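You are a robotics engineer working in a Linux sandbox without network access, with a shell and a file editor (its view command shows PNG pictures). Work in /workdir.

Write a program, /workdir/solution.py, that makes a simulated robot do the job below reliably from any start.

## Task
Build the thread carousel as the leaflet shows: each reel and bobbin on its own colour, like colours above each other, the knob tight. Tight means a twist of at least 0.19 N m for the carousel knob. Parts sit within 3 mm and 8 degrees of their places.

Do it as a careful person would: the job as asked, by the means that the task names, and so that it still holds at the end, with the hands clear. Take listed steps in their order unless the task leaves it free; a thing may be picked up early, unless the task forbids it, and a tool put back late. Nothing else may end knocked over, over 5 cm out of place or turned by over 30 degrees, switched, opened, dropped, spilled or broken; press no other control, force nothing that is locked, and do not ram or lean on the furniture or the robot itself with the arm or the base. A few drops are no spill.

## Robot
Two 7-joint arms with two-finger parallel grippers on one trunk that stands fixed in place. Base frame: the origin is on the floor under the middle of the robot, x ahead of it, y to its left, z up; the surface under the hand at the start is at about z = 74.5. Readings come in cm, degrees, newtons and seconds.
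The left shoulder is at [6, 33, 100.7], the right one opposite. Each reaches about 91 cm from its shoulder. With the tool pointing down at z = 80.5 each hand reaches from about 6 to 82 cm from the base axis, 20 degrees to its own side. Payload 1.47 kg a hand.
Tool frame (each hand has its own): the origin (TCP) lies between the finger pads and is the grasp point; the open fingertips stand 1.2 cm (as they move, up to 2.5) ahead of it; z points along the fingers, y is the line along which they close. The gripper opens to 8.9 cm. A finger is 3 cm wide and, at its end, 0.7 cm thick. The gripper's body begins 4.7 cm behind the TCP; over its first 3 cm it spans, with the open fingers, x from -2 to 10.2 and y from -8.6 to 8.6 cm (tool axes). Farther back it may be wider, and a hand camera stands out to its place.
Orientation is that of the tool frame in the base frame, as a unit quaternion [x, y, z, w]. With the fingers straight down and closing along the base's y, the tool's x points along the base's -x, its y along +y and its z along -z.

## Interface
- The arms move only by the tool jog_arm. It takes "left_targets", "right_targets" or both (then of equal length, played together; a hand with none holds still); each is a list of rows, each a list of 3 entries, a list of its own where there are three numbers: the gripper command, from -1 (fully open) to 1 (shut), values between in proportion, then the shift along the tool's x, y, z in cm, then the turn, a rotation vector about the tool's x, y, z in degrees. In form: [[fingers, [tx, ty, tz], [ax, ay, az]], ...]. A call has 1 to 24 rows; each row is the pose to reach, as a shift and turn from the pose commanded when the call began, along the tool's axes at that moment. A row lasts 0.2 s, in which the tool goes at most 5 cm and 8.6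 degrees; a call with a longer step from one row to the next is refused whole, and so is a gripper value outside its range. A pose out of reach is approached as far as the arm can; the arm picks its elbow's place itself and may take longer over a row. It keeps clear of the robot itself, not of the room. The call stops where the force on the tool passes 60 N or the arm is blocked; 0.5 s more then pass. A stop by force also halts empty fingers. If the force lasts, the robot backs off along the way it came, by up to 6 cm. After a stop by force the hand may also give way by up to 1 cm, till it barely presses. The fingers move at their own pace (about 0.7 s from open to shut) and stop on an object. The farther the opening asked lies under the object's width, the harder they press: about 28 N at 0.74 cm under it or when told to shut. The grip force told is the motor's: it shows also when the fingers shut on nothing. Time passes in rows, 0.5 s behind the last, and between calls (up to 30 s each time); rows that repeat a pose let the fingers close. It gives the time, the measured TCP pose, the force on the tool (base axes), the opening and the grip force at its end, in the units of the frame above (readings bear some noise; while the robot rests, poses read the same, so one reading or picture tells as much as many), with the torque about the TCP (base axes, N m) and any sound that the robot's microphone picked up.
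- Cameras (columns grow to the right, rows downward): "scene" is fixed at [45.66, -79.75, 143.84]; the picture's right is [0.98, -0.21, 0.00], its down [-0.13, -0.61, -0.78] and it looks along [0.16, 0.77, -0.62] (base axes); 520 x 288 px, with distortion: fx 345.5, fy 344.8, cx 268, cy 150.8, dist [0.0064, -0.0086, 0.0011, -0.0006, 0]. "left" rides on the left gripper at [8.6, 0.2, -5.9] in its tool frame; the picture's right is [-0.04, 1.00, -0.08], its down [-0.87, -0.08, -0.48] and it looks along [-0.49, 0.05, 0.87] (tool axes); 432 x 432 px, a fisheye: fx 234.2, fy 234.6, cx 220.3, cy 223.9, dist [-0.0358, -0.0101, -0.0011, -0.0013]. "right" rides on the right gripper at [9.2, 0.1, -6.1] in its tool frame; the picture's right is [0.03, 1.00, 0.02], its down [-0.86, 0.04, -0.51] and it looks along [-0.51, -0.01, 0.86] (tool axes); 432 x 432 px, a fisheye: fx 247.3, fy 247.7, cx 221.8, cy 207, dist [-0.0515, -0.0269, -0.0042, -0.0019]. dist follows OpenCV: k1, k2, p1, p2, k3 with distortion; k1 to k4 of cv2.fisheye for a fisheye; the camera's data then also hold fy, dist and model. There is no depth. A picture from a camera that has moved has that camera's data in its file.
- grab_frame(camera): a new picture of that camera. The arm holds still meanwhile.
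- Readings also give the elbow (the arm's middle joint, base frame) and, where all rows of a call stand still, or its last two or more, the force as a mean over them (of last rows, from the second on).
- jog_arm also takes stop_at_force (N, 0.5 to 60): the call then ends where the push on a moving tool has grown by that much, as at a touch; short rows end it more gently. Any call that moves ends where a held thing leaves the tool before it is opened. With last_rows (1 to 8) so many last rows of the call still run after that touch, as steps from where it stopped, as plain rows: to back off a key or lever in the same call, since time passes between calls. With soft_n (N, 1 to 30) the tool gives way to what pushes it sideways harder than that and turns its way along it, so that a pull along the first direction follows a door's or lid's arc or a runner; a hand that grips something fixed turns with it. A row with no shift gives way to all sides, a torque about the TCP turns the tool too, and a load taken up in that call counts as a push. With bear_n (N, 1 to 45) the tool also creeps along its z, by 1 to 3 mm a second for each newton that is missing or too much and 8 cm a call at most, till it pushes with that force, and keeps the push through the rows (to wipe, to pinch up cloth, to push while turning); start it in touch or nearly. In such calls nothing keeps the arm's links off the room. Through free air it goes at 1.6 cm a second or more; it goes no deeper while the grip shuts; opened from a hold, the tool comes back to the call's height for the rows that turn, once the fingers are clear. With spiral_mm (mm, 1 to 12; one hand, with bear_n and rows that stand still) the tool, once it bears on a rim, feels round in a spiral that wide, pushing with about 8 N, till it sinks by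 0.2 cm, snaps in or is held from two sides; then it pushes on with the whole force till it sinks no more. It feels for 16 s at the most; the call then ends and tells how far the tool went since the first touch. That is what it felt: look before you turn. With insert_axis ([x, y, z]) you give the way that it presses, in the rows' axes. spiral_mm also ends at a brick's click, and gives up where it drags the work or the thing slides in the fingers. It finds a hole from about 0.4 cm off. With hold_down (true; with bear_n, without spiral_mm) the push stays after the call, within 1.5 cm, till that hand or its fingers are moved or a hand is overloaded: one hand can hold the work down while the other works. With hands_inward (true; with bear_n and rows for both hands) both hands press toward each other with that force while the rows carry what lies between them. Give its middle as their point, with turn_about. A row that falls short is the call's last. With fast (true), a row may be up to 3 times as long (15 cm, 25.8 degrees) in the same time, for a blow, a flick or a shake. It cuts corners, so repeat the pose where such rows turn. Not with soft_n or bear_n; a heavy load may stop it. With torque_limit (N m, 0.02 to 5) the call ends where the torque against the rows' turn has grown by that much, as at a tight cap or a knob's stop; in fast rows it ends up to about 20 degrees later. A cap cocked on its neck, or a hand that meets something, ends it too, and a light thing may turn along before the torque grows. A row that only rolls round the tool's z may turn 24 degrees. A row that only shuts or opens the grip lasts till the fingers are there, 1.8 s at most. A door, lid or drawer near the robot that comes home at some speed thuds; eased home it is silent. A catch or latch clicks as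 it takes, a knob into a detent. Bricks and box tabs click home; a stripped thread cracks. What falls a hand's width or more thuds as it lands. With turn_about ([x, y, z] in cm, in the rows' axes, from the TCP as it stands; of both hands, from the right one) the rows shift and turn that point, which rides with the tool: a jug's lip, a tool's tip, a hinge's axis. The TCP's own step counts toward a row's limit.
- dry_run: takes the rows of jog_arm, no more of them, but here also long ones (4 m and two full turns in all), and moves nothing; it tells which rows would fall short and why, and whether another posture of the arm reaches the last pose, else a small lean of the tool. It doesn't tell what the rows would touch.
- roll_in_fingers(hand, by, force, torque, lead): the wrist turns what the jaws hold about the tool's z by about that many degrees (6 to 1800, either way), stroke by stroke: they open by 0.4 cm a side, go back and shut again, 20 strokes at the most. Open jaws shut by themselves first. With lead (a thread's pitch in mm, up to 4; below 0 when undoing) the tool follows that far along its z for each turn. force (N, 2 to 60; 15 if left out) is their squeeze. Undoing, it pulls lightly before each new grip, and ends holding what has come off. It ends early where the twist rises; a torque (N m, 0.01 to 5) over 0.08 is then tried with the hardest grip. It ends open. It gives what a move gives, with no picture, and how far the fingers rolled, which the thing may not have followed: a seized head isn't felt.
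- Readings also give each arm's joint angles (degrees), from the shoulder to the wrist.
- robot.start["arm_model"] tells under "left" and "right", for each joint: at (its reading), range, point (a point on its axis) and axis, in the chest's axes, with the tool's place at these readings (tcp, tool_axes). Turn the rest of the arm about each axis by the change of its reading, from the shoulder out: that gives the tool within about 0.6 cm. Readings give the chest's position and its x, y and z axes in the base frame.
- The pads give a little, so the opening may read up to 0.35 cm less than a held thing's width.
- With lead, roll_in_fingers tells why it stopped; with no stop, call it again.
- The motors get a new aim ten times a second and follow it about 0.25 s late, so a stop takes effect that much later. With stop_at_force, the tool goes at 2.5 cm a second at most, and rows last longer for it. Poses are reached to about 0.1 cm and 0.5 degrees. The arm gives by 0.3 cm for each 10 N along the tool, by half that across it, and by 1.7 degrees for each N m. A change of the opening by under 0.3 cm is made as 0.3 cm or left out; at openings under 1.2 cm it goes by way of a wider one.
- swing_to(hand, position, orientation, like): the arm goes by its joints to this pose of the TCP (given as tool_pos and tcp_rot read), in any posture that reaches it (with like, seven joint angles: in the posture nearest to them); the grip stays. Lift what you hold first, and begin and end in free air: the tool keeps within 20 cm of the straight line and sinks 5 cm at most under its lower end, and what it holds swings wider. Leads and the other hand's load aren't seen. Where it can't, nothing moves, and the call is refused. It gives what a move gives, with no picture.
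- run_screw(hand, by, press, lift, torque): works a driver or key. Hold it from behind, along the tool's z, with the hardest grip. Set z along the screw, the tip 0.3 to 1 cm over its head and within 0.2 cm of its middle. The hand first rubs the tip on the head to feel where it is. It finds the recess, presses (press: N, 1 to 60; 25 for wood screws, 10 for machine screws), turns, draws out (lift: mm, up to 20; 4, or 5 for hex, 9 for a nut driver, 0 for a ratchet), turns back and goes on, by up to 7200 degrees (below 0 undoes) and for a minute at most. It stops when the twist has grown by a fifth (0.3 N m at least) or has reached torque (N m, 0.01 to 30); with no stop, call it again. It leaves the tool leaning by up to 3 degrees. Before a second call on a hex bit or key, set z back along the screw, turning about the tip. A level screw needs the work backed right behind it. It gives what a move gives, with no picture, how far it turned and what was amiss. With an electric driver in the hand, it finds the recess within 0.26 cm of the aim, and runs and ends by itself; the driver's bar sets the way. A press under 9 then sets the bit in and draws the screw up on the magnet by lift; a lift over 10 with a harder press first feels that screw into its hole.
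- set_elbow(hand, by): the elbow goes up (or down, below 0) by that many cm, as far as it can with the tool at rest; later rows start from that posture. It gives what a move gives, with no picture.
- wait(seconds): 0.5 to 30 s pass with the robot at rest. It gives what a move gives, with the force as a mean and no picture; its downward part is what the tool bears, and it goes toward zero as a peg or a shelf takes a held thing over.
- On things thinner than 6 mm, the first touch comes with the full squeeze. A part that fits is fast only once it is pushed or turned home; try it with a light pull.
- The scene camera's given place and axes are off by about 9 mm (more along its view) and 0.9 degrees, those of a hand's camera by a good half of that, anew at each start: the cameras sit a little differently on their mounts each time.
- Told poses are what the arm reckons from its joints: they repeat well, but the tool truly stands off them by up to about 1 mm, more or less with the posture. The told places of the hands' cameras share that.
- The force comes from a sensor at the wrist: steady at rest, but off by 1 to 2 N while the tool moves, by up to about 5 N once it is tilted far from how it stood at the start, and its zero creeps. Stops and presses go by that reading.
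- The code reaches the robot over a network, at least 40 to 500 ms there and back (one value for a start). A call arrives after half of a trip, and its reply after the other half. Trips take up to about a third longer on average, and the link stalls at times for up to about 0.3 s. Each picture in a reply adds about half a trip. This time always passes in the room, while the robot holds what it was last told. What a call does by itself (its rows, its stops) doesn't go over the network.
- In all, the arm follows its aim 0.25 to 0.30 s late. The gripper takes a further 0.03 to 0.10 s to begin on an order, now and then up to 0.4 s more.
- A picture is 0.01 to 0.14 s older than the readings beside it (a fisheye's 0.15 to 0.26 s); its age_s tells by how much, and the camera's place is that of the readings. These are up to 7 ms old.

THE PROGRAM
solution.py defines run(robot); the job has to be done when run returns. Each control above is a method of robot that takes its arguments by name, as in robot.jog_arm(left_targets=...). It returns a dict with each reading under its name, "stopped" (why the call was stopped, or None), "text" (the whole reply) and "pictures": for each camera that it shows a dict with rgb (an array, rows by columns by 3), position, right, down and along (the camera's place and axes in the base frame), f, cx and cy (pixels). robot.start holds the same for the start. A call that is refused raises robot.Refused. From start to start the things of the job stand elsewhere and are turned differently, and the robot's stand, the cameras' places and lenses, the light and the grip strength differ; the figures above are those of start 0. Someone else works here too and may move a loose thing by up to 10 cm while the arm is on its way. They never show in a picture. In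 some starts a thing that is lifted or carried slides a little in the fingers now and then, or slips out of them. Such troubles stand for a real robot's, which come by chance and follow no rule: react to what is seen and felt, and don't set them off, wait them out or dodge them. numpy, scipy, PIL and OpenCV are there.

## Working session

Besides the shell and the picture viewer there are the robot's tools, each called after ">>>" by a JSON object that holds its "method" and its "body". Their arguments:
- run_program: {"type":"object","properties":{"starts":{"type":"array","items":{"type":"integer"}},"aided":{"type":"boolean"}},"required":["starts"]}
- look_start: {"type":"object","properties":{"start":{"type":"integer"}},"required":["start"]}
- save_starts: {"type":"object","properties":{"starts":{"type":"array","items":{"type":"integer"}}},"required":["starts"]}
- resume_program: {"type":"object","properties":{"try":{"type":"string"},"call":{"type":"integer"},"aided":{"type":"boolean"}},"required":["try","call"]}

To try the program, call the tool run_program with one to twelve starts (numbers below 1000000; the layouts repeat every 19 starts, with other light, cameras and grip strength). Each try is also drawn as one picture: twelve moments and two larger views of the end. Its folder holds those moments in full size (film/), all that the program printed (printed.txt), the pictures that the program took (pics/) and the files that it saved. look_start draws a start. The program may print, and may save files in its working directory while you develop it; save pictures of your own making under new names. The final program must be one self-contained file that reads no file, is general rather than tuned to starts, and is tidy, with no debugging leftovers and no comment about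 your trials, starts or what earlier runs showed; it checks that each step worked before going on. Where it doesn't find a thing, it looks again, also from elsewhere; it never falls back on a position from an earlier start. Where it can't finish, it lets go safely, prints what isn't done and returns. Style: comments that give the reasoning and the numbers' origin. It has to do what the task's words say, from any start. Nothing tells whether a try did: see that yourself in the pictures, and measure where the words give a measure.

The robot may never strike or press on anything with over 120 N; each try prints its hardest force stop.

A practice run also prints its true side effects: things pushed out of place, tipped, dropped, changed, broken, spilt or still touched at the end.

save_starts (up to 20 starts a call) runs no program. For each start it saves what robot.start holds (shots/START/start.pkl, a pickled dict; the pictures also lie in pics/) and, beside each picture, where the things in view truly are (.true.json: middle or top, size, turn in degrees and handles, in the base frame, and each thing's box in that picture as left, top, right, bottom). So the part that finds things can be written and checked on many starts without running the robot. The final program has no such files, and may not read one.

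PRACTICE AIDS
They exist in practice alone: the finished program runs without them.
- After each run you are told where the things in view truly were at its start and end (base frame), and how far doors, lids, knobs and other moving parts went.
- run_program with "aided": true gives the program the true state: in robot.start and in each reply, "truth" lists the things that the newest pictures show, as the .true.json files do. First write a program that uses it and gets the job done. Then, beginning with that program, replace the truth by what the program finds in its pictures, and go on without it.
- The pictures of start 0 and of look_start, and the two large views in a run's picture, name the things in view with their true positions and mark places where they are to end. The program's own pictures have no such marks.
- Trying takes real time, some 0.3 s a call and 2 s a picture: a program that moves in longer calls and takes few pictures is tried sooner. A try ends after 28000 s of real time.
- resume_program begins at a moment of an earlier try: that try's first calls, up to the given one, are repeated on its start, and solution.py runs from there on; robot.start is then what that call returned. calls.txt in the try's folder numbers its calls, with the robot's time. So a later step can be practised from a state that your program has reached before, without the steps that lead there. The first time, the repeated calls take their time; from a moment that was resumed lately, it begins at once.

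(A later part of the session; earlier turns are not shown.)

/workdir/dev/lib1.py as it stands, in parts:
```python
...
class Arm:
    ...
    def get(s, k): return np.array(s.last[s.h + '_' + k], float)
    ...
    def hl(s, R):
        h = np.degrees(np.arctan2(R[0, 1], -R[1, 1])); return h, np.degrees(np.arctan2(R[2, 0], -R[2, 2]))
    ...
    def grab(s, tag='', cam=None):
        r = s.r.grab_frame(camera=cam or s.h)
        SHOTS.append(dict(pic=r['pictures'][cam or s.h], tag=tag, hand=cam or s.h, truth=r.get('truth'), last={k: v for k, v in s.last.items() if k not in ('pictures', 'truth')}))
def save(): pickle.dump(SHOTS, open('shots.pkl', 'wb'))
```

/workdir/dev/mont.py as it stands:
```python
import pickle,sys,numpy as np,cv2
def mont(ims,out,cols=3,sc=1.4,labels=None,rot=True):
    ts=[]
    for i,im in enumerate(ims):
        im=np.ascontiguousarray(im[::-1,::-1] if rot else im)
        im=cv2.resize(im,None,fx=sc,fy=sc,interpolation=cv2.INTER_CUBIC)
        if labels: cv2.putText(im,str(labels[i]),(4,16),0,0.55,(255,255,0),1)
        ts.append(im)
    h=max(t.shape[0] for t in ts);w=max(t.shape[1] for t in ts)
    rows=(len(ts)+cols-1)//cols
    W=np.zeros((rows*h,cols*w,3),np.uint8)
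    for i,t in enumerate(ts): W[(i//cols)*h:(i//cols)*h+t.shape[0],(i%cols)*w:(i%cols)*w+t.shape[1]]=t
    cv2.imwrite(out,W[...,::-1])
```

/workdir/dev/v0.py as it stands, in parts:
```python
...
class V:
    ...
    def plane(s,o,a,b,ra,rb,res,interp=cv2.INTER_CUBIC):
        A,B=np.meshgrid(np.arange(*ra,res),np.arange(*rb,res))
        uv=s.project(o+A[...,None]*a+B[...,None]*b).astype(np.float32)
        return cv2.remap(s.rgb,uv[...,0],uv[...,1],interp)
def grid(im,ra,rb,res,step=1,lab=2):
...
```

>>> {"method": "resume_program", "body": {"try": "004_start0", "call": 34, "aided": true}}

```text
start 0: the program ran to its end; ended at 348 s after 202 calls; force stops 0; side effects: tc knob is still touched; picture: runs/005_start0/film.png
truly, at the start (base frame, cm): carousel base middle [71.2, -4.5, 82.1], turned 126.0 degrees; orange cotton reel middle [64.2, 30.1, 77.5], turned -126.0 degrees; orange machine bobbin middle [48.4, 20.7, 75.1], turned 73.0 degrees; red cotton reel middle [66.1, 18.4, 77.5], turned 33.0 degrees; red machine bobbin middle [60.7, 30.4, 75.8], turned 63.0 degrees; yellow cotton reel middle [73.5, 34.7, 76.7], turned -5.0 degrees; yellow machine bobbin middle [60.4, 26.4, 75.8], turned -34.0 degrees; blue cotton reel middle [48.0, 32.9, 76.7], turned -106.0 degrees; blue machine bobbin middle [56.6, 19.2, 75.8], turned -161.0 degrees; green cotton reel middle [72.2, 27.0, 77.5], turned -97.0 degrees; green machine bobbin middle [53.2, 20.2, 75.8], turned 46.0 degrees; purple cotton reel middle [65.2, 24.3, 77.5], turned 108.0 degrees; purple machine bobbin middle [53.1, 14.6, 75.8], turned -17.0 degrees; black cotton reel middle [76.3, 28.5, 76.7], turned -175.0 degrees; black machine bobbin middle [53.5, 27.0, 75.8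], turned -50.0 degrees; wooden spacer middle [74.1, 14.9, 79.0], turned 164.0 degrees
truly, at the end (base frame, cm): carousel base middle [48.1, 0.0, 82.1], turned 127.0 degrees; orange cotton reel middle [65.9, 29.3, 77.5], turned -130.0 degrees; orange machine bobbin middle [48.4, 20.7, 75.1], turned 73.0 degrees; red cotton reel middle [48.3, 5.6, 78.2], turned -83.0 degrees; red machine bobbin middle [62.4, 29.8, 75.8], turned 59.0 degrees; yellow cotton reel middle [73.5, 34.7, 76.7], turned -5.0 degrees; yellow machine bobbin middle [61.8, 25.8, 75.8], turned -38.0 degrees; blue cotton reel middle [48.0, 32.9, 76.7], turned -106.0 degrees; blue machine bobbin middle [57.5, 18.9, 75.8], turned -165.0 degrees; green cotton reel middle [73.7, 25.7, 77.5], turned -101.0 degrees; green machine bobbin middle [54.2, 20.1, 75.8], turned 42.0 degrees; purple cotton reel middle [66.4, 23.4, 77.5], turned 104.0 degrees; purple machine bobbin middle [53.7, 14.6, 75.8], turned -21.0 degrees; black cotton reel middle [76.3, 28.5, 76.7], turned -175.0 degrees; black machine bobbin middle [58.2, 23.4, 75.8], turned -53.0 degrees; wooden spacer middle [48.0, 0.0, 79.8], turned 166.0 degrees
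04 -0.01  0.02] w 5.19 24.6 j [ 69  17 -34 106  11  60  -9] t 272.2 1.1  
  offset 0 bottom 85.57 side [0.05 0.  ] F [-0.3 -0.6  0.8] [ 0.04 -0.02  0.02] stopped in row 2 (right hand): the force on the tool changed by as muc
r [4.81e+01 2.00e-02 8.81e+01] err [-0.01  0.01 -0.01] [ 0.1 -0.2 -0. ] F [ 0.  -0.1  0. ] T [ 0.01 -0.02  0.02] w 5.76 0.0 j [ 67  20 -32 110  13  54 -11] t 280.1 1.2  
CUSHION
r [ 43.12 -31.5   77.67] err [-0.02  0.08 -0.02] [-0.   0.4 -0. ] F [ 0.1 -0.2 -0.2] T [0.03 0.01 0.02] w 5.43 0.0 j [ 60   8 -55 149  14  28 -48] t 289.6 1.6  
r [ 43.12 -31.5   77.67] err [-0.02  0.    0.01] [ 0.4 -0.2 -0. ] F [ 0.1 -0.1  0.3] T [0.03 0.02 0.02] w 4.29 16.4 j [ 62   8 -58 149  16  27 -49] t 292.5 1.5  
r [ 42.62 -31.5   82.67] err [-0.01 -0.01 -0.02] [-0.2 -0.1 -0. ] F [ 0.1 -0.1 -0.3] T [0.03 0.   0.02] w 4.29 16.5 j [ 64 -11 -62 149 -16  38 -25] t 293.9 1.3  
r [48.16  0.12 93.18] err [ 0.05 -0.03 -0.01] [-0.3  0.1  0.2] F [ 0.2 -0.1 -0.2] T [0.02 0.02 0.02] w 4.29 16.4 j [ 60  16 -24 104   7  62  -7] t 307.8 0.9  
  offset 0.15 bottom 89.64 side [0.19 0.07] F [ 0.  -0.1  0.1] [0.01 0.   0.03] stopped in row 5 (right hand): the force on the tool changed by as muc
r [4.805e+01 2.000e-02 9.318e+01] err [ 0.09  0.06 -0.04] [0.4 0.  0.1] F [ 0.2 -0.1 -0.3] T [0.03 0.02 0.02] w 4.29 16.1 j [ 60  15 -24 105   7  61  -7] t 311.7 1.0  
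  offset 0 bottom 85.91 side [-0.04 -0.03] F [ 0.  -0.3  0.4] [0.04 0.02 0.02] stopped in row 24 (right hand): the force on the tool changed by as mu
r [ 4.801e+01 -1.000e-02  8.909e+01] err [-0.01 -0.01  0.  ] [ 0.3 -0.4 -0. ] F [0.1 0.  0. ] T [0.   0.   0.03] w 4.89 0.1 j [ 59  18 -23 109   8  54  -8] t 318.6 1.3  
KNOB
r [ 53.59 -36.16  77.39] err [-0.02  0.05  0.02] [-0.3  0.1  0.1] F [ 0.2 -0.1 -0.3] T [0.03 0.02 0.03] w 3.81 0.0 j [ 30  24 -34 126  22  36 -60] t 328.4 1.7  
r [ 53.59 -36.16  77.39] err [ 0.08 -0.07  0.03] [ 0.2 -0.4  0.1] F [ 0.1 -0.1 -0.2] T [0.03 0.02 0.02] w 2.79 27.7 j [ 30  24 -33 126  23  35 -60] t 330.8 1.1  
r [ 53.09 -36.16  82.39] err [-0.01  0.04 -0.03] [-0.2  0.3  0.1] F [-0.3  0.1 -0.3] T [ 0.   -0.05  0.04] w 2.79 28.2 j [ 36  17 -40 126  16  42 -55] t 332.2 1.4  
r [4.805e+01 2.000e-02 9.292e+01] err [0.11 0.07 0.02] [-0.2 -0.2  0.2] F [ 0.  -0.2 -0.4] T [ 0.04 -0.01  0.03] w 2.76 27.9 j [ 50  15 -13 105   4  60  -5] t 346.4 1.0  
  offset 0 bottom 89.62 side [ 0.07 -0.04] F [-0.1 -0.2 -0.1] [0.05 0.   0.02] stopped in row 6 (right hand): the force on the tool changed by as muc
```

```bash
cd /workdir; ls runs; cat runs/005*/printed.txt | sed 's/  */ /g; s/ j \[[^]]*\]//; s/T \[[^]]*\]//' | cut -c1-190
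```

```text
002_start0
003_start0
004_start0
005_start0
SPACER
l [74.1 14.9 82.78] err [ 0.02 0. -0.05] [ 0.2 -0.1 0. ] F [-0.2 0. 0.2]  w 3.93 0.0 t 59.0 2.0 
l [74.1 14.9 82.78] err [ 0. 0.02 -0. ] [-0.1 0.2 0. ] F [0.5 0.1 1.8]  w 2.61 27.9 t 61.4 2.7 
l [73.6 14.9 87.78] err [-0.03 -0.06 -0.05] [0.3 0. 0.1] F [-0.3 -0.3 -0.9]  w 2.61 28.2 t 62.7 2.8 
l [47.92 -0.2 97.48] err [-0. -0.07 0.02] [-0.3 0.5 0.4] F [ 0.3 0. -0.3]  w 2.61 28.0 t 69.6 1.2 
 offset 0.25 bottom 85.56 side [-0.03 -0.24] F [ 0.1 -0.3 0.2] [ 0.04 -0.02 0. ] stopped in row 24 (left hand): the force on the tool changed by as muc
l [4.805e+01 2.000e-02 9.748e+01] err [ 0.02 -0.09 0.03] [ 0.2 -0. -0.1] F [ 0. -0.3 -0.4]  w 2.61 28.2 t 77.8 1.1 
 offset 0 bottom 77.49 side [ 0.02 -0.04] F [-0.9 0.6 0.9] [-0.02 -0.05 0. ] stopped in row 18 (left hand): the force on the tool changed by as muc
l [ 4.807e+01 -2.000e-02 8.497e+01] err [ 0.01 -0.01 0. ] [-0.1 -0.1 -0. ] F [ 0. 0. -0.2]  w 3.24 0.1 t 94.1 1.6 
REEL red
l [66.1 18.4 80.72] err [ 0.07 0.05 -0.04] [ 0.2 -0.4 0.4] F [ 0. -0.3 -0.1]  w 4.11 0.0 t 103.4 1.8 
l [66.1 18.4 80.72] err [-0.05 -0.04 0.09] [-0.1 0.2 -0.1] F [-0.3 -0.2 0.1]  w 2.97 28.0 t 105.8 1.8 
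l [65.6 18.4 85.72] err [ 0.01 0.07 -0.05] [ 0.2 -0.4 -0.2] F [-0.3 0.2 -0.1]  w 2.97 28.4 t 107.2 1.8 
l [48.09 5.87 84.51] err [-0.02 -0. 0.08] [-0.1 0.5 0.3] F [-0.2 -0.2 -0.2]  w 2.97 28.0 t 120.3 1.0 
 offset 0.3 bottom 79.03 side [-0.16 0.23] F [ 0.1 -0.1 0.3] [-0.02 0. -0.01] stopped in row 3 (left hand): the force on the tool changed by as much
l [48.18 5.75 84.51] err [-0.03 0.05 -0.03] [-0.3 0. 0.3] F [-0.1 0. -0.4]  w 2.97 27.5 t 123.8 1.0 
 offset 0.15 bottom 76.11 side [-0.06 0.04] F [ 0.5 -0.6 0.2] [-0.06 -0.02 -0.01] stopped in row 18 (left hand): the force on the tool changed by as muc
l [48.27 5.63 84.51] err [0.01 0. 0.06] [ 0.2 -0.2 0.3] F [-0.1 -0.2 -0.2]  w 2.97 27.5 t 130.1 1.1 
 offset 0 bottom 76.1 side [ 0.01 -0.04] F [0. 0.1 0. ] [ 0.03 0.01 -0.01] stopped in row 18 (left hand): the force on the tool changed by as muc
l [48.28 5.59 81.61] err [-0.02 0. 0. ] [ 0.1 -0.3 -0. ] F [-0.3 -0.2 -0.2]  w 3.57 0.0 t 135.7 1.2 
DECK
r [ 76.9 -36.1 78.96] err [-0.01 -0.07 0.01] [ 0.2 0. -0.1] F [ 0.2 -0.5 0.1]  w 4.23 0.1 t 156.6 1.6 
r [ 76.9 -36.1 78.96] err [-0.02 0. 0.02] [-0.1 -0.1 -0.1] F [ 0.3 -0.6 0.8]  w 3.09 27.8 t 159.0 1.2 
r [ 76.4 -36.1 83.96] err [ 0.04 0.02 -0.01] [ 0.2 0. -0.1] F [ 0.1 -0.5 -0.9]  w 3.09 28.4 t 161.2 1.9 
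r [48.17 0.11 93.68] err [0.04 0.01 0.03] [ 0.4 -0. -0.3] F [ 0. -0.3 0. ]  w 0.0 20.5 t 175.6 0.8 
 offset 0.15 bottom 88.38 side [0.15 0.09] F [-0.3 -0.7 0.8] [0.09 0.01 0.01] stopped in row 11 (right hand): the force on the tool changed by as mu
r [4.805e+01 2.000e-02 9.368e+01] err [-0.01 0.06 0. ] [-0.1 0.1 0.2] F [ 0.2 -0.3 -0.1]  w 0.0 20.5 t 180.7 0.8 
 offset 0 bottom 88.4 side [0.04 0.02] F [-0.3 -0.6 0.7] [0.06 0.02 0.02] stopped in row 11 (right hand): the force on the tool changed by as mu
r [4.809e+01 4.000e-02 9.208e+01] err [ 0. 0. -0.01] [-0.1 -0. 0. ] F [ 0.1 -0.4 0. ]  w 0.6 0.1 t 184.9 1.6 
BOBBIN
l [53.5 27. 78.05] err [ 0.03 -0.03 0.15] [-0.3 -0. 0.3] F [ 0. -0.5 0.5]  w 3.21 0.1 t 199.7 3.9 stopped in row 3 (left hand): the force on the tool changed by as much as was asked; the com
l [53.5 27. 78.05] err [0.06 0.02 0.12] [0.2 0. 0.2] F [-1.1 0.6 5.6]  w 0.0 21.5 t 202.1 4.1 
l [53. 27. 83.05] err [-0.15 0.08 -0.45] [-0.3 -0. 0.1] F [ 0.1 -0.4 -0.7]  w 0.0 21.3 t 203.1 2.1 stopped in row 3 (left hand): the held thing left the tool; the commanded pose is now the m
l [52.58 -1.01 89.27] err [ 0.02 -0.02 0.03] [0.1 0. 0. ] F [ 0.2 -0.2 -0.2]  w 0.0 21.2 t 212.1 0.8 
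 offset 0.3 bottom 83.95 side [0.29 0.11] F [ 0.3 -0.1 0. ] [0.01 0.04 0. ] 
l [52.44 -1.06 89.27] err [0.01 0.08 0.03] [0.1 0. 0. ] F [ 0.2 -0.1 -0.2]  w 0.0 21.2 t 217.7 0.8 
 offset 0.15 bottom 83.93 side [ 0.23 -0.03] F [ 0.3 -0.4 -0.3] [0.05 0.04 0. ] 
l [52.3 -1.12 89.27] err [ 0.06 -0.09 0.03] [ 0. -0.1 -0.1] F [-0.1 -0.3 -0.2]  w 0.0 21.3 t 223.4 0.9 
 offset 0 bottom 84.01 side [-0.03 0. ] F [ 0. 0.1 -0.2] [-0.02 -0.03 -0.01] 
l [52.27 -1.12 86.88] err [ 0.01 0.01 -0.01] [0. 0.5 0. ] F [ 0.3 -0.4 0. ]  w 0.6 0.0 t 228.4 1.0 
DISH
r [ 63.6 -24.48 77.8 ] err [ 0. -0.01 -0.01] [-0.2 0.3 0. ] F [ 0.1 -0.3 -0.1]  w 6.27 0.1 t 244.2 1.7 
r [ 63.6 -24.48 77.8 ] err [0.02 0. 0.03] [-0.1 0.2 0. ] F [-0.3 -0.7 0.3]  w 5.19 24.6 t 246.6 1.2 
r [ 63.1 -24.48 82.8 ] err [-0.02 -0.03 0.06] [0. 0. 0.2] F [ 0.1 -0.5 -0.9]  w 5.19 24.8 t 248.0 1.4 
r [48.16 0.12 92.53] err [-0.03 -0.03 0.02] [ 0.1 -0.3 -0.1] F [ 0.1 -0.4 -0.8]  w 5.19 24.7 t 263.3 1.1 
 offset 0.15 bottom 85.55 side [0.12 0.11] F [ 0. -0.3 0.3] [ 0.04 -0.02 0.02] stopped in row 24 (right hand): the force on the tool changed by as mu
r [4.805e+01 2.000e-02 9.253e+01] err [0.03 0.03 0.03] [ 0. -0.1 -0.1] F [ 0. -0.2 -0.8]  w 5.19 24.6 t 272.2 1.1 
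 offset 0 bottom 85.57 side [0.05 0. ] F [-0.3 -0.6 0.8] [ 0.04 -0.02 0.02] stopped in row 2 (right hand): the force on the tool changed by as muc
r [4.81e+01 2.00e-02 8.81e+01] err [-0.01 0.01 -0.01] [ 0.1 -0.2 -0. ] F [ 0. -0.1 0. ]  w 5.76 0.0 t 280.1 1.2 
CUSHION
r [ 43.12 -31.5 77.67] err [-0.02 0.08 -0.02] [-0. 0.4 -0. ] F [ 0.1 -0.2 -0.2]  w 5.43 0.0 t 289.6 1.6 
r [ 43.12 -31.5 77.67] err [-0.02 0. 0.01] [ 0.4 -0.2 -0. ] F [ 0.1 -0.1 0.3]  w 4.29 16.4 t 292.5 1.5 
r [ 42.62 -31.5 82.67] err [-0.01 -0.01 -0.02] [-0.2 -0.1 -0. ] F [ 0.1 -0.1 -0.3]  w 4.29 16.5 t 293.9 1.3 
r [48.16 0.12 93.18] err [ 0.05 -0.03 -0.01] [-0.3 0.1 0.2] F [ 0.2 -0.1 -0.2]  w 4.29 16.4 t 307.8 0.9 
 offset 0.15 bottom 89.64 side [0.19 0.07] F [ 0. -0.1 0.1] [0.01 0. 0.03] stopped in row 5 (right hand): the force on the tool changed by as muc
r [4.805e+01 2.000e-02 9.318e+01] err [ 0.09 0.06 -0.04] [0.4 0. 0.1] F [ 0.2 -0.1 -0.3]  w 4.29 16.1 t 311.7 1.0 
 offset 0 bottom 85.91 side [-0.04 -0.03] F [ 0. -0.3 0.4] [0.04 0.02 0.02] stopped in row 24 (right hand): the force on the tool changed by as mu
r [ 4.801e+01 -1.000e-02 8.909e+01] err [-0.01 -0.01 0. ] [ 0.3 -0.4 -0. ] F [0.1 0. 0. ]  w 4.89 0.1 t 318.6 1.3 
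KNOB
r [ 53.59 -36.16 77.39] err [-0.02 0.05 0.02] [-0.3 0.1 0.1] F [ 0.2 -0.1 -0.3]  w 3.81 0.0 t 328.4 1.7 
r [ 53.59 -36.16 77.39] err [ 0.08 -0.07 0.03] [ 0.2 -0.4 0.1] F [ 0.1 -0.1 -0.2]  w 2.79 27.7 t 330.8 1.1 
r [ 53.09 -36.16 82.39] err [-0.01 0.04 -0.03] [-0.2 0.3 0.1] F [-0.3 0.1 -0.3]  w 2.79 28.2 t 332.2 1.4 
r [4.805e+01 2.000e-02 9.292e+01] err [0.11 0.07 0.02] [-0.2 -0.2 0.2] F [ 0. -0.2 -0.4]  w 2.76 27.9 t 346.4 1.0 
 offset 0 bottom 89.62 side [ 0.07 -0.04] F [-0.1 -0.2 -0.1] [0.05 0. 0.02] stopped in row 6 (right hand): the force on the tool changed by as muc
```

View /workdir/runs/005_start0/film.png

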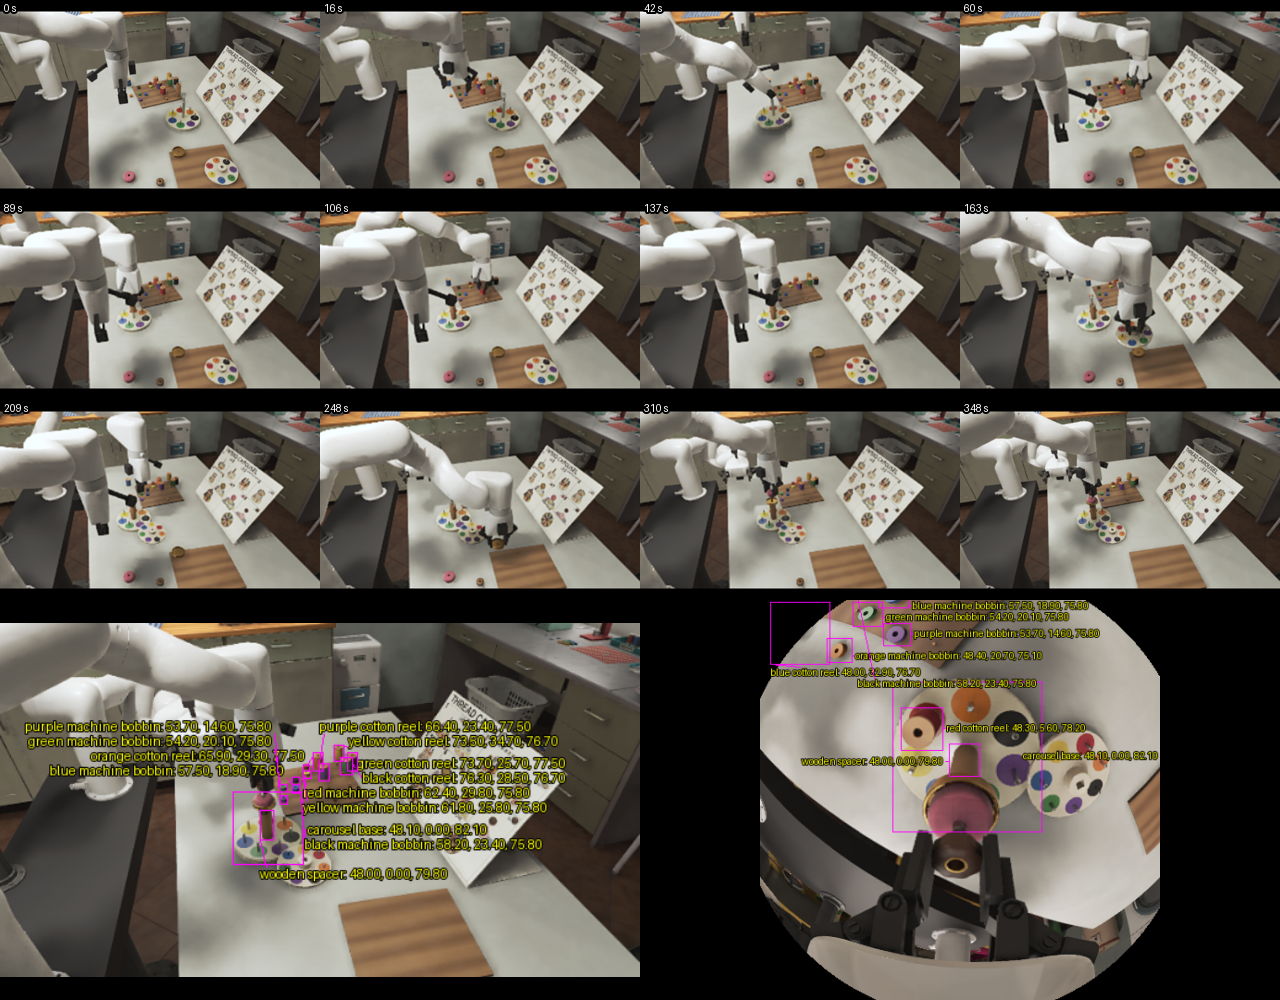

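```bash
cd /workdir; sed -n '85,105p' runs/005_start0/calls.txt | tr '\n' ';'; python3 - <<'E'
import sys; sys.path.insert(0,'/workdir/dev')
from mont import *
S=pickle.load(open('/workdir/runs/005_start0/shots.pkl','rb'))
print([(i,s['tag']) for i,s in enumerate(S)])
ims=[s['pic']['rgb'] for s in S]
idx=(0,2,4,6,8,11,13,15,16,21,22,20)
mont([ims[i] for i in idx],'/workdir/view/a.png',4,1.1,[(i,S[i]['tag']) for i in idx])
for i in (0,6,21,22):
    print(i,[t['centre'] for t in S[i]['truth'] if t['name'] in('black machine bobbin','green machine bobbin','orange cotton reel')])
E
```

```text
85 130.2 s grab_frame;86 134.4 s jog_arm;87 135.7 s jog_arm;88 136.7 s jog_arm;89 136.8 s grab_frame;90 138.3 s jog_arm;91 143.7 s jog_arm;92 145.4 s jog_arm;93 148.6 s jog_arm;94 151.8 s jog_arm;95 153.6 s jog_arm;96 153.7 s grab_frame;97 156.6 s jog_arm;98 157.6 s jog_arm;99 157.7 s grab_frame;100 159.0 s jog_arm;101 159.1 s grab_frame;102 161.2 s jog_arm;103 163.3 s jog_arm;104 167.3 s jog_arm;105 167.4 s grab_frame;[(0, 'hover'), (1, 'at'), (2, 'shut'), (3, 'over'), (4, 'over'), (5, 'done'), (6, 'hover'), (7, 'at'), (8, 'shut'), (9, 'over'), (10, 'over'), (11, 'over'), (12, 'done'), (13, 'hover'), (14, 'at'), (15, 'shut'), (16, 'side'), (17, 'side'), (18, 'over'), (19, 'over'), (20, 'done'), (21, 'hover'), (22, 'at'), (23, 'shut'), (24, 'over'), (25, 'over'), (26, 'over'), (27, 'done'), (28, 'hover'), (29, 'at'), (30, 'shut'), (31, 'side'), (32, 'side'), (33, 'over'), (34, 'over'), (35, 'done'), (36, 'hover'), (37, 'at'), (38, 'shut'), (39, 'side'), (40, 'side'), (41, 'over'), (42, 'over'), (43, 'done'), (44, 'hover'), (45, 'at'), (46, 'shut'), (47, 'side'), (48, 'side'), (49, 'over')]
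0 [[64.2, 30.1, 77.5], [53.2, 20.2, 75.8], [53.5, 27.0, 75.8]]
6 [[64.2, 30.1, 77.5], [53.2, 20.1, 75.8], [53.5, 27.0, 75.8]]
21 [[64.2, 30.1, 77.5], [53.2, 20.2, 75.8], [53.5, 27.0, 75.8]]
22 [[64.2, 30.1, 77.4], [53.2, 20.2, 75.8], [56.9, 23.6, 75.8]]
```

View /workdir/view/a.png

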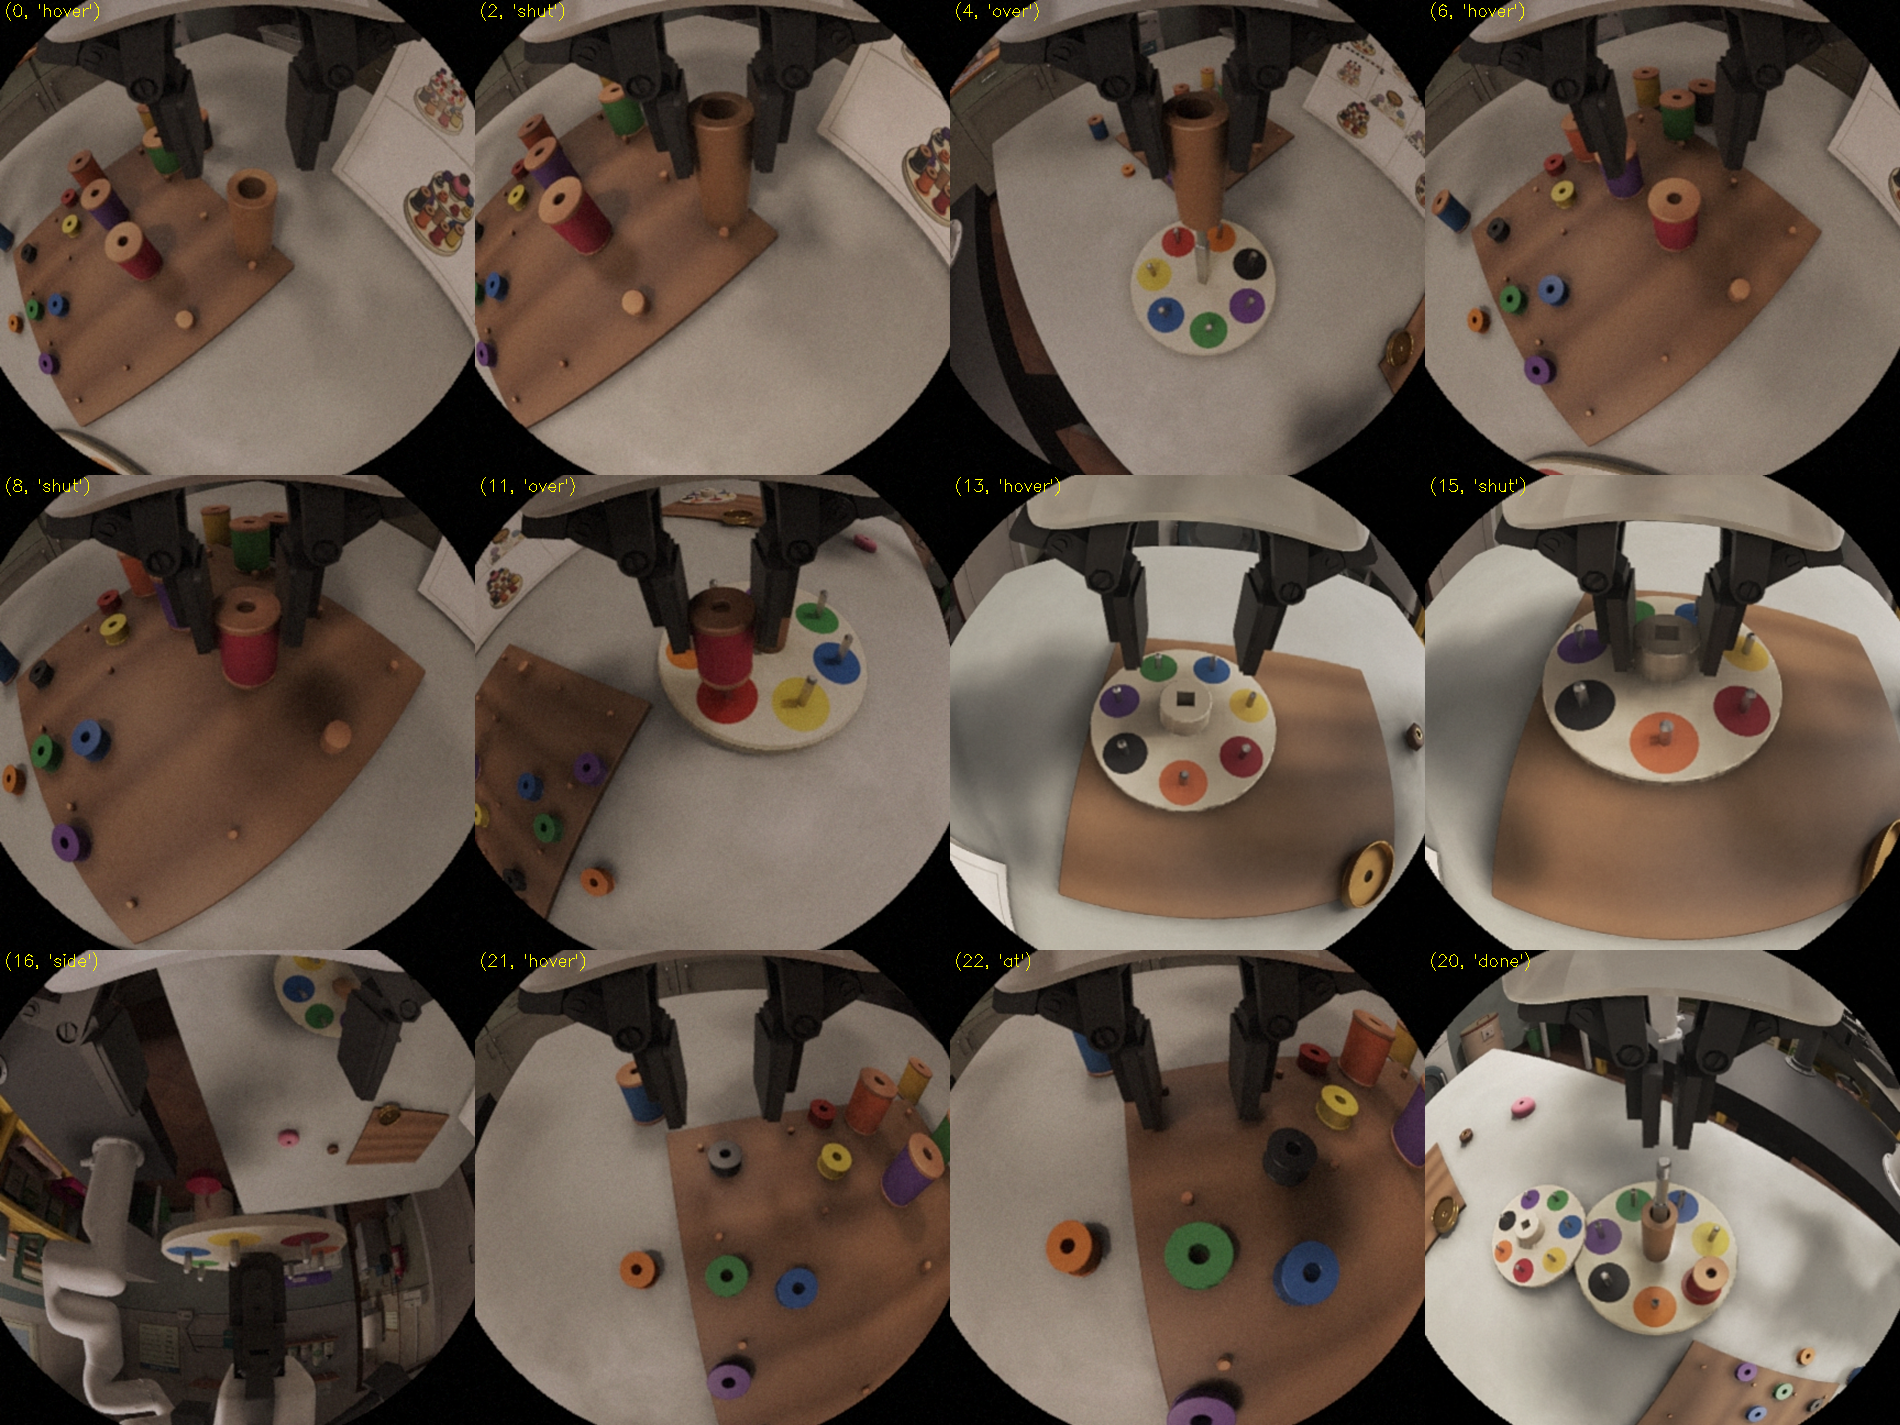

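```bash
cd /workdir; sed -n '104,115p' runs/005_start0/calls.txt; python3 - <<'E'
import sys; sys.path.insert(0,'/workdir/dev')
from mont import *; from v0 import *
cal=pickle.load(open('/workdir/dev/cal0.pkl','rb'))
S=pickle.load(open('/workdir/runs/005_start0/shots.pkl','rb'))
def mk(s):
    v=V(s['pic']); v.set(cal[s['hand']][6:12]); return v
out=[]
for i,c,r in ((16,(35,-8,102.8),7.5),(17,(35,-8,108.8),7.5),(31,(35,-3,104),3.5),(32,(35,-3,109),3.5),(39,(35,-3,104),3.5),(40,(35,-3,109),3.5),(47,(35,-3,104),2.5),(48,(35,-3,109),2.5)):
    v=mk(S[i]); res=r/235
    im=v.plane(np.array(c,float),np.array([1.,0,0]),np.array([0,0,-1.]),(-r,r),(-r,r),res); im=(255*(im/255.)**0.6).astype(np.uint8)
    out.append(grid(im,(-r,r),(-r,r),res,1,1))
print(v.p)
for i in (34,42,46,49): out.append(cv2.resize(S[i]['pic']['rgb'][::-1,::-1][40:275,100:335],(470,470),interpolation=cv2.INTER_CUBIC))
mont(out,'/workdir/view/a.png',4,1,rot=False)
E
```

```text
104 167.3 s jog_arm
105 167.4 s grab_frame
106 168.7 s jog_arm
107 168.8 s grab_frame
108 170.1 s jog_arm
109 172.5 s jog_arm
110 173.5 s jog_arm
111 174.6 s jog_arm
112 175.6 s jog_arm
113 175.7 s grab_frame
114 178.6 s jog_arm
115 179.6 s jog_arm
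[ 34.78721746   8.55968977 106.4209909 ]
```

View /workdir/view/a.png

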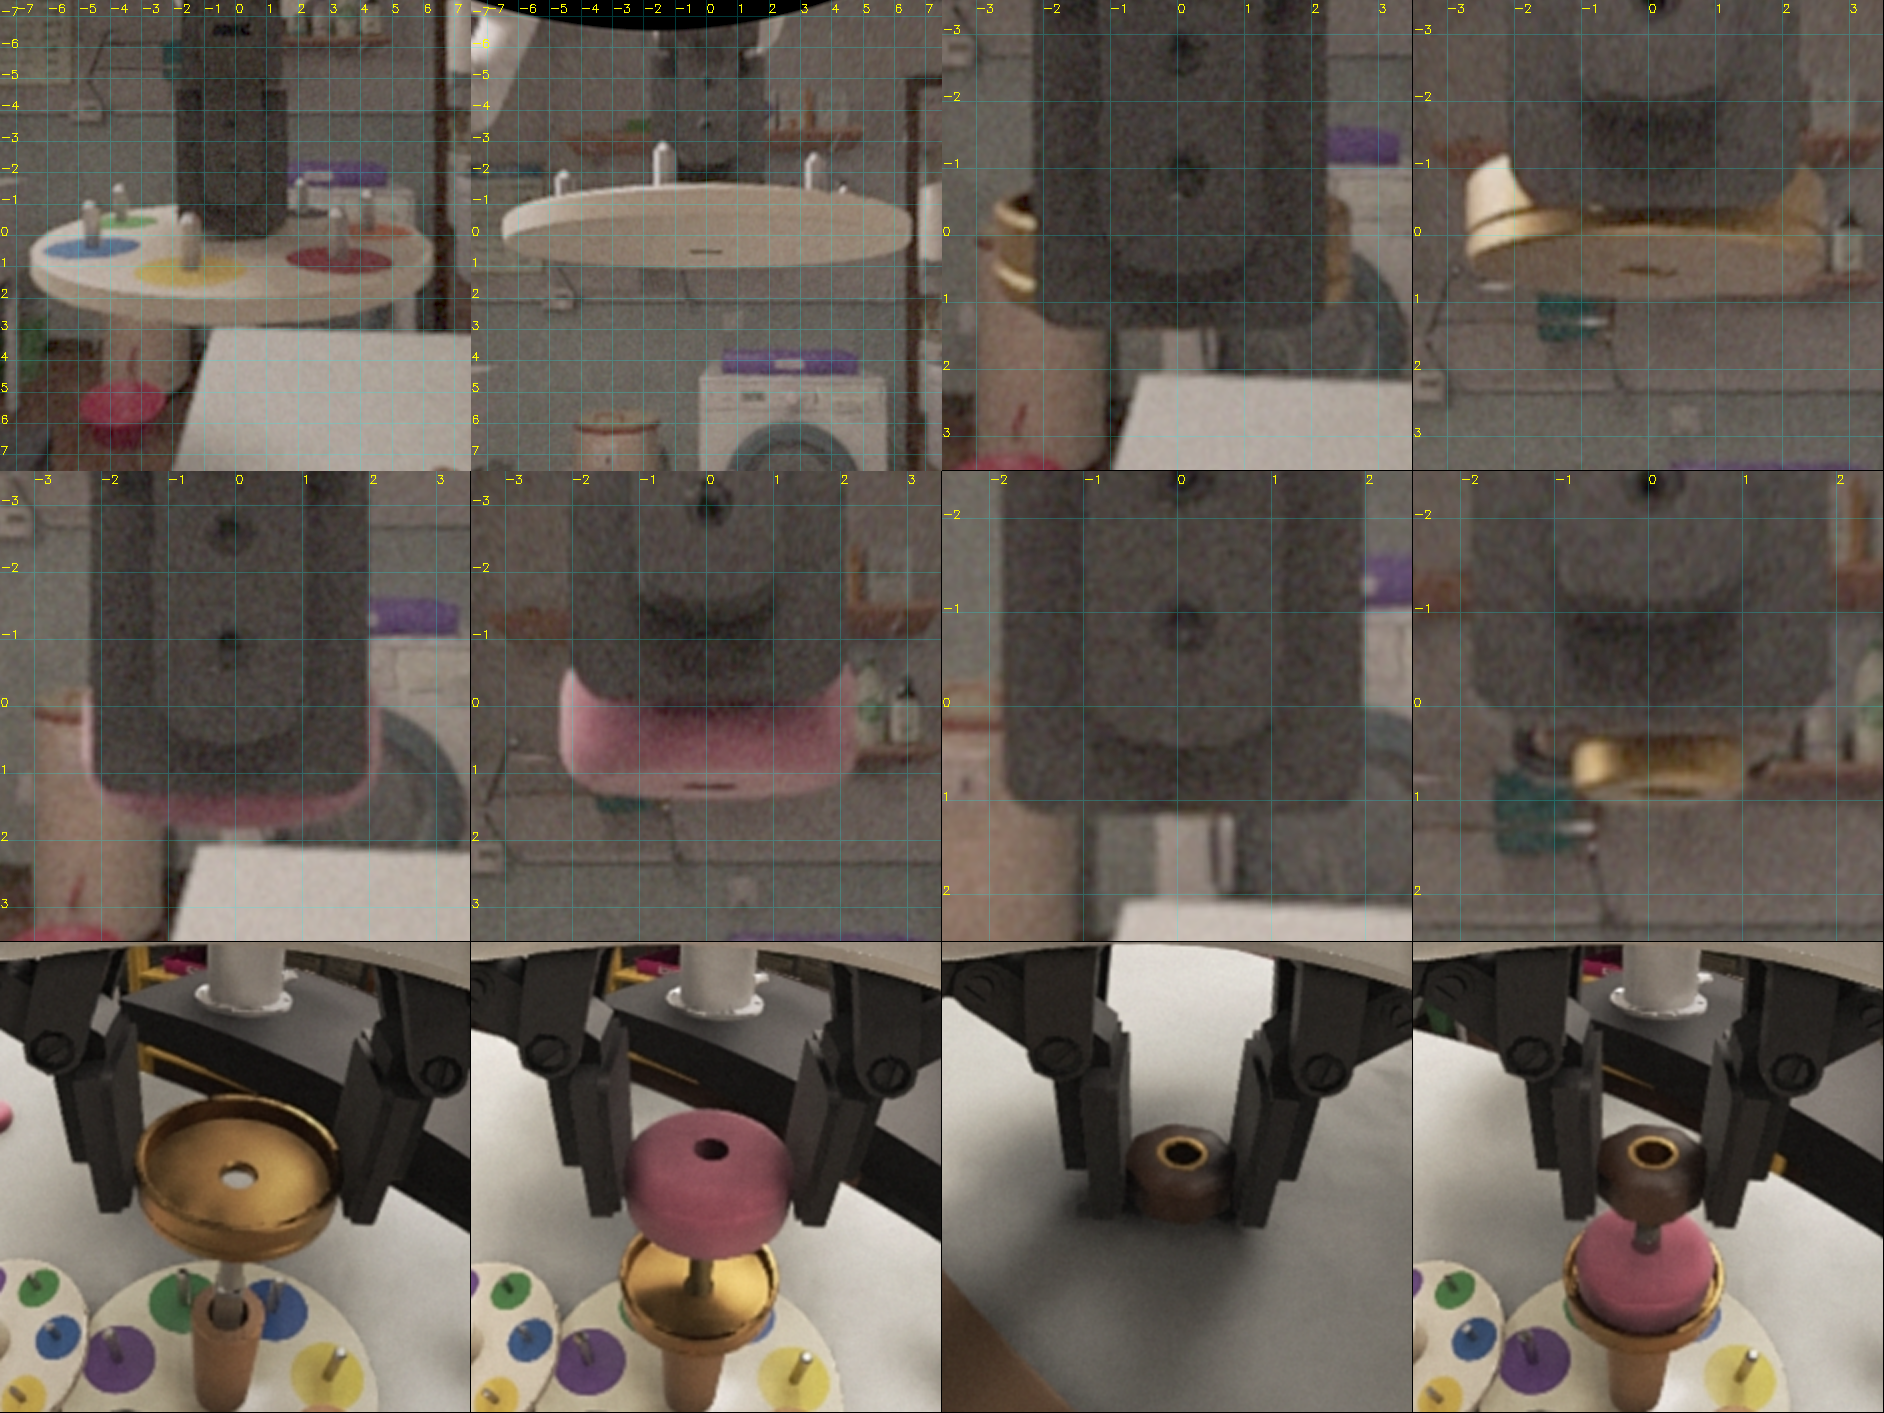

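```bash
cd /workdir; cat > dev/e4.py <<'E'
np.set_printoptions(suppress=True)
def run(robot):
    L, R = Arm(robot, 'left'), Arm(robot, 'right')
    def rep(tag):
        extra = [l for l in R.last['text'].split('\n') if not l.startswith(('left_', 'right_', 'chest', 'time'))]
        print(tag, R.p, 'h', round(R.hl(R.R)[0]), 'F', R.get('ft_force'), 'T', R.get('torque'), 'w', R.get('opening'), R.get('gripper_force'), 't', R.last['time'], extra, {k: v for k, v in R.last.items() if not k.startswith(('left', 'right', 'chest', 'time', 'text', 'truth', 'pictures'))})
    try:
        z = [0, 0, 0]
        R.last = robot.jog_arm(right_targets=[[1, z, z]] * 6, bear_n=4); rep('bear')
        R.last = robot.jog_arm(right_targets=[[1, z, [0, 0, 10 * i]] for i in range(1, 13)], bear_n=4, torque_limit=0.15); rep('turn')
        R.last = robot.jog_arm(right_targets=[[1, [0, 0, -0.05 * i], z] for i in range(1, 9)], stop_at_force=8); rep('pull')
        R.last = robot.jog_arm(right_targets=[[1, z, z]] * 6, bear_n=4); rep('bear')
        R.last = robot.jog_arm(right_targets=[[1, z, z]] * 4, bear_n=6, spiral_mm=2); rep('spiral')
        R.grab('k')
        for by in (360, 1800, 1800):
            R.last = robot.roll_in_fingers(hand='right', by=by, torque=0.26, lead=1.25); rep('roll'); R.grab('k')
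    finally:
        save()
E
cat dev/lib1.py dev/e4.py > solution.py
```

```text
(no output)
```

>>> {"method": "resume_program", "body": {"try": "005_start0", "call": 202, "aided": true}}

```text
start 0: the program ran to its end; ended at 491 s after 12 calls; force stops 0; side effects: the hand isn't clear of tc cushion; picture: runs/006_start0/film.png
truly, at the start (base frame, cm): carousel base middle [71.2, -4.5, 82.1], turned 126.0 degrees; orange cotton reel middle [64.2, 30.1, 77.5], turned -126.0 degrees; orange machine bobbin middle [48.4, 20.7, 75.1], turned 73.0 degrees; red cotton reel middle [66.1, 18.4, 77.5], turned 33.0 degrees; red machine bobbin middle [60.7, 30.4, 75.8], turned 63.0 degrees; yellow cotton reel middle [73.5, 34.7, 76.7], turned -5.0 degrees; yellow machine bobbin middle [60.4, 26.4, 75.8], turned -34.0 degrees; blue cotton reel middle [48.0, 32.9, 76.7], turned -106.0 degrees; blue machine bobbin middle [56.6, 19.2, 75.8], turned -161.0 degrees; green cotton reel middle [72.2, 27.0, 77.5], turned -97.0 degrees; green machine bobbin middle [53.2, 20.2, 75.8], turned 46.0 degrees; purple cotton reel middle [65.2, 24.3, 77.5], turned 108.0 degrees; purple machine bobbin middle [53.1, 14.6, 75.8], turned -17.0 degrees; black cotton reel middle [76.3, 28.5, 76.7], turned -175.0 degrees; black machine bobbin middle [53.5, 27.0, 75.8], turned -50.0 degrees; wooden spacer middle [74.1, 14.9, 79.0], turned 164.0 degrees
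truly, at the end (base frame, cm): carousel base middle [48.2, -0.1, 82.1], turned 127.0 degrees; orange cotton reel middle [65.9, 29.3, 77.5], turned -130.0 degrees; orange machine bobbin middle [48.4, 20.7, 75.1], turned 73.0 degrees; red cotton reel middle [48.3, 5.4, 78.2], turned -82.0 degrees; red machine bobbin middle [62.4, 29.8, 75.8], turned 59.0 degrees; yellow cotton reel middle [73.5, 34.7, 76.7], turned -5.0 degrees; yellow machine bobbin middle [61.8, 25.8, 75.8], turned -38.0 degrees; blue cotton reel middle [48.0, 32.9, 76.7], turned -106.0 degrees; blue machine bobbin middle [57.5, 18.9, 75.8], turned -165.0 degrees; green cotton reel middle [73.7, 25.7, 77.5], turned -101.0 degrees; green machine bobbin middle [54.2, 20.1, 75.8], turned 42.0 degrees; purple cotton reel middle [66.4, 23.4, 77.5], turned 104.0 degrees; purple machine bobbin middle [53.7, 14.6, 75.8], turned -21.0 degrees; black cotton reel middle [76.3, 28.5, 76.7], turned -175.0 degrees; black machine bobbin middle [58.2, 23.4, 75.8], turned -53.0 degrees; wooden spacer middle [48.2, -0.1, 79.8], turned 168.0 degrees
bear [48.02  0.01 89.08] h 40 F [0.9 0.3 3. ] T [ 0.05 -0.02  0.02] w 4.29 27.0 t 312.4 ["right joints allow a turn about the tool's z of: [210.0, -170.0]"] {'stopped': None}
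turn [48.01  0.04 89.08] h -80 F [0.6 1.3 4. ] T [0.06 0.03 0.04] w 4.29 27.7 t 315.4 ["right joints allow a turn about the tool's z of: [90.0, -290.0]"] {'stopped': None}
pull [47.96  0.02 89.15] h -80 F [ 2.2  3.1 -1.6] T [ 0.07 -0.03  0.02] w 4.29 26.7 t 317.6 ["right joints allow a turn about the tool's z of: [90.0, -290.0]"] {'stopped': None}
bear [48.    0.02 89.07] h -80 F [-0.9 -0.1  4.5] T [0.   0.05 0.02] w 4.29 27.0 t 319.5 ["right joints allow a turn about the tool's z of: [90.0, -290.0]"] {'stopped': None}
spiral [48.12  0.09 89.15] h -81 F [-0.1  1.1  4.2] T [ 0.06 -0.03  0.04] w 4.23 27.4 t 336.3 ["right joints allow a turn about the tool's z of: [90.0, -300.0]", 'the right tool went since the first touch: [0.13, 0.08, 0.05]'] {'stopped': None, 'the right tool went since the first touch': [0.13, 0.08, 0.05]}
roll [48.09 -0.   89.18] h -80 F [ 0.  -0.1 -0.4] T [ 0.02 -0.01  0.02] w 6.27 0.1 t 364.9 ['fingers rolled: 360.0', 'strokes: 3'] {'stopped': None, 'fingers rolled': 360.0, 'strokes': 3}
roll [48.12 -0.08 89.21] h -151 F [ 0.1  0.  -0.4] T [0.02 0.01 0.02] w 6.27 0.1 t 428.0 ['fingers rolled: 970.0', 'strokes: 6'] {'stopped': None, 'fingers rolled': 970.0, 'strokes': 6}
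roll [48.2  -0.12 89.21] h -152 F [ 0.   0.  -0.3] T [0.   0.   0.01] w 6.15 0.0 t 490.4 ['fingers rolled: 900.0', 'strokes: 6'] {'stopped': None, 'fingers rolled': 900.0, 'strokes': 6}
```

```bash
cd /workdir; cat runs/006*/printed.txt | sed 's/  */ /g' | head -5
```

```text
bear [48.02 0.01 89.08] h 40 F [0.9 0.3 3. ] T [ 0.05 -0.02 0.02] w 4.29 27.0 t 312.4 ["right joints allow a turn about the tool's z of: [210.0, -170.0]"] {'stopped': None}
turn [48.01 0.04 89.08] h -80 F [0.6 1.3 4. ] T [0.06 0.03 0.04] w 4.29 27.7 t 315.4 ["right joints allow a turn about the tool's z of: [90.0, -290.0]"] {'stopped': None}
pull [47.96 0.02 89.15] h -80 F [ 2.2 3.1 -1.6] T [ 0.07 -0.03 0.02] w 4.29 26.7 t 317.6 ["right joints allow a turn about the tool's z of: [90.0, -290.0]"] {'stopped': None}
bear [48. 0.02 89.07] h -80 F [-0.9 -0.1 4.5] T [0. 0.05 0.02] w 4.29 27.0 t 319.5 ["right joints allow a turn about the tool's z of: [90.0, -290.0]"] {'stopped': None}
spiral [48.12 0.09 89.15] h -81 F [-0.1 1.1 4.2] T [ 0.06 -0.03 0.04] w 4.23 27.4 t 336.3 ["right joints allow a turn about the tool's z of: [90.0, -300.0]", 'the right tool went since the first touch: [0.13, 0.08, 0.05]'] {'stopped': None, 'the right tool went since the first touch': [0.13, 0.08, 0.05]}
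```

```bash
cd /workdir; tail -2 runs/005_start0/calls.txt; cat > dev/e4.py <<'E'
np.set_printoptions(suppress=True)
def run(robot):
    L, R = Arm(robot, 'left'), Arm(robot, 'right')
    def rep(tag):
        extra = [l for l in R.last['text'].split('\n') if not l.startswith(('left_', 'right_', 'chest', 'time'))]
        print(tag, R.p, 'h', round(R.hl(R.R)[0]), 'F', R.get('ft_force'), 'T', R.get('torque'), 'w', R.get('opening'), R.get('gripper_force'), 't', R.last['time'], round(time.time()) % 1000, extra)
    try:
        z = [0, 0, 0]
        R.last = robot.jog_arm(right_targets=[[1, z, z]] * 6, bear_n=4); rep('bear')
        R.last = robot.jog_arm(right_targets=[[1, z, [0, 0, -20 * i]] for i in range(1, 8)], bear_n=4); rep('back')
        for k in range(3):
            R.last = robot.jog_arm(right_targets=[[1, z, [0, 0, 20 * i]] for i in range(1, 6)], bear_n=4, torque_limit=0.15); rep('turn')
        R.last = robot.jog_arm(right_targets=[[1, [0, 0, -0.05 * i], z] for i in range(1, 9)], stop_at_force=8); rep('pull')
        R.last = robot.jog_arm(right_targets=[[1, z, z]] * 6, bear_n=4); rep('bear')
        R.grab('k')
        for by in (360, 1800, 1800):
            R.last = robot.roll_in_fingers(hand='right', by=by, torque=0.26, lead=1.25); rep('roll'); R.grab('k')
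            if R.last['stopped']: break
    finally:
        save()
E
cat dev/lib1.py dev/e4.py > solution.py
```

```text
235 346.6 s grab_frame
236 348.3 s jog_arm
```

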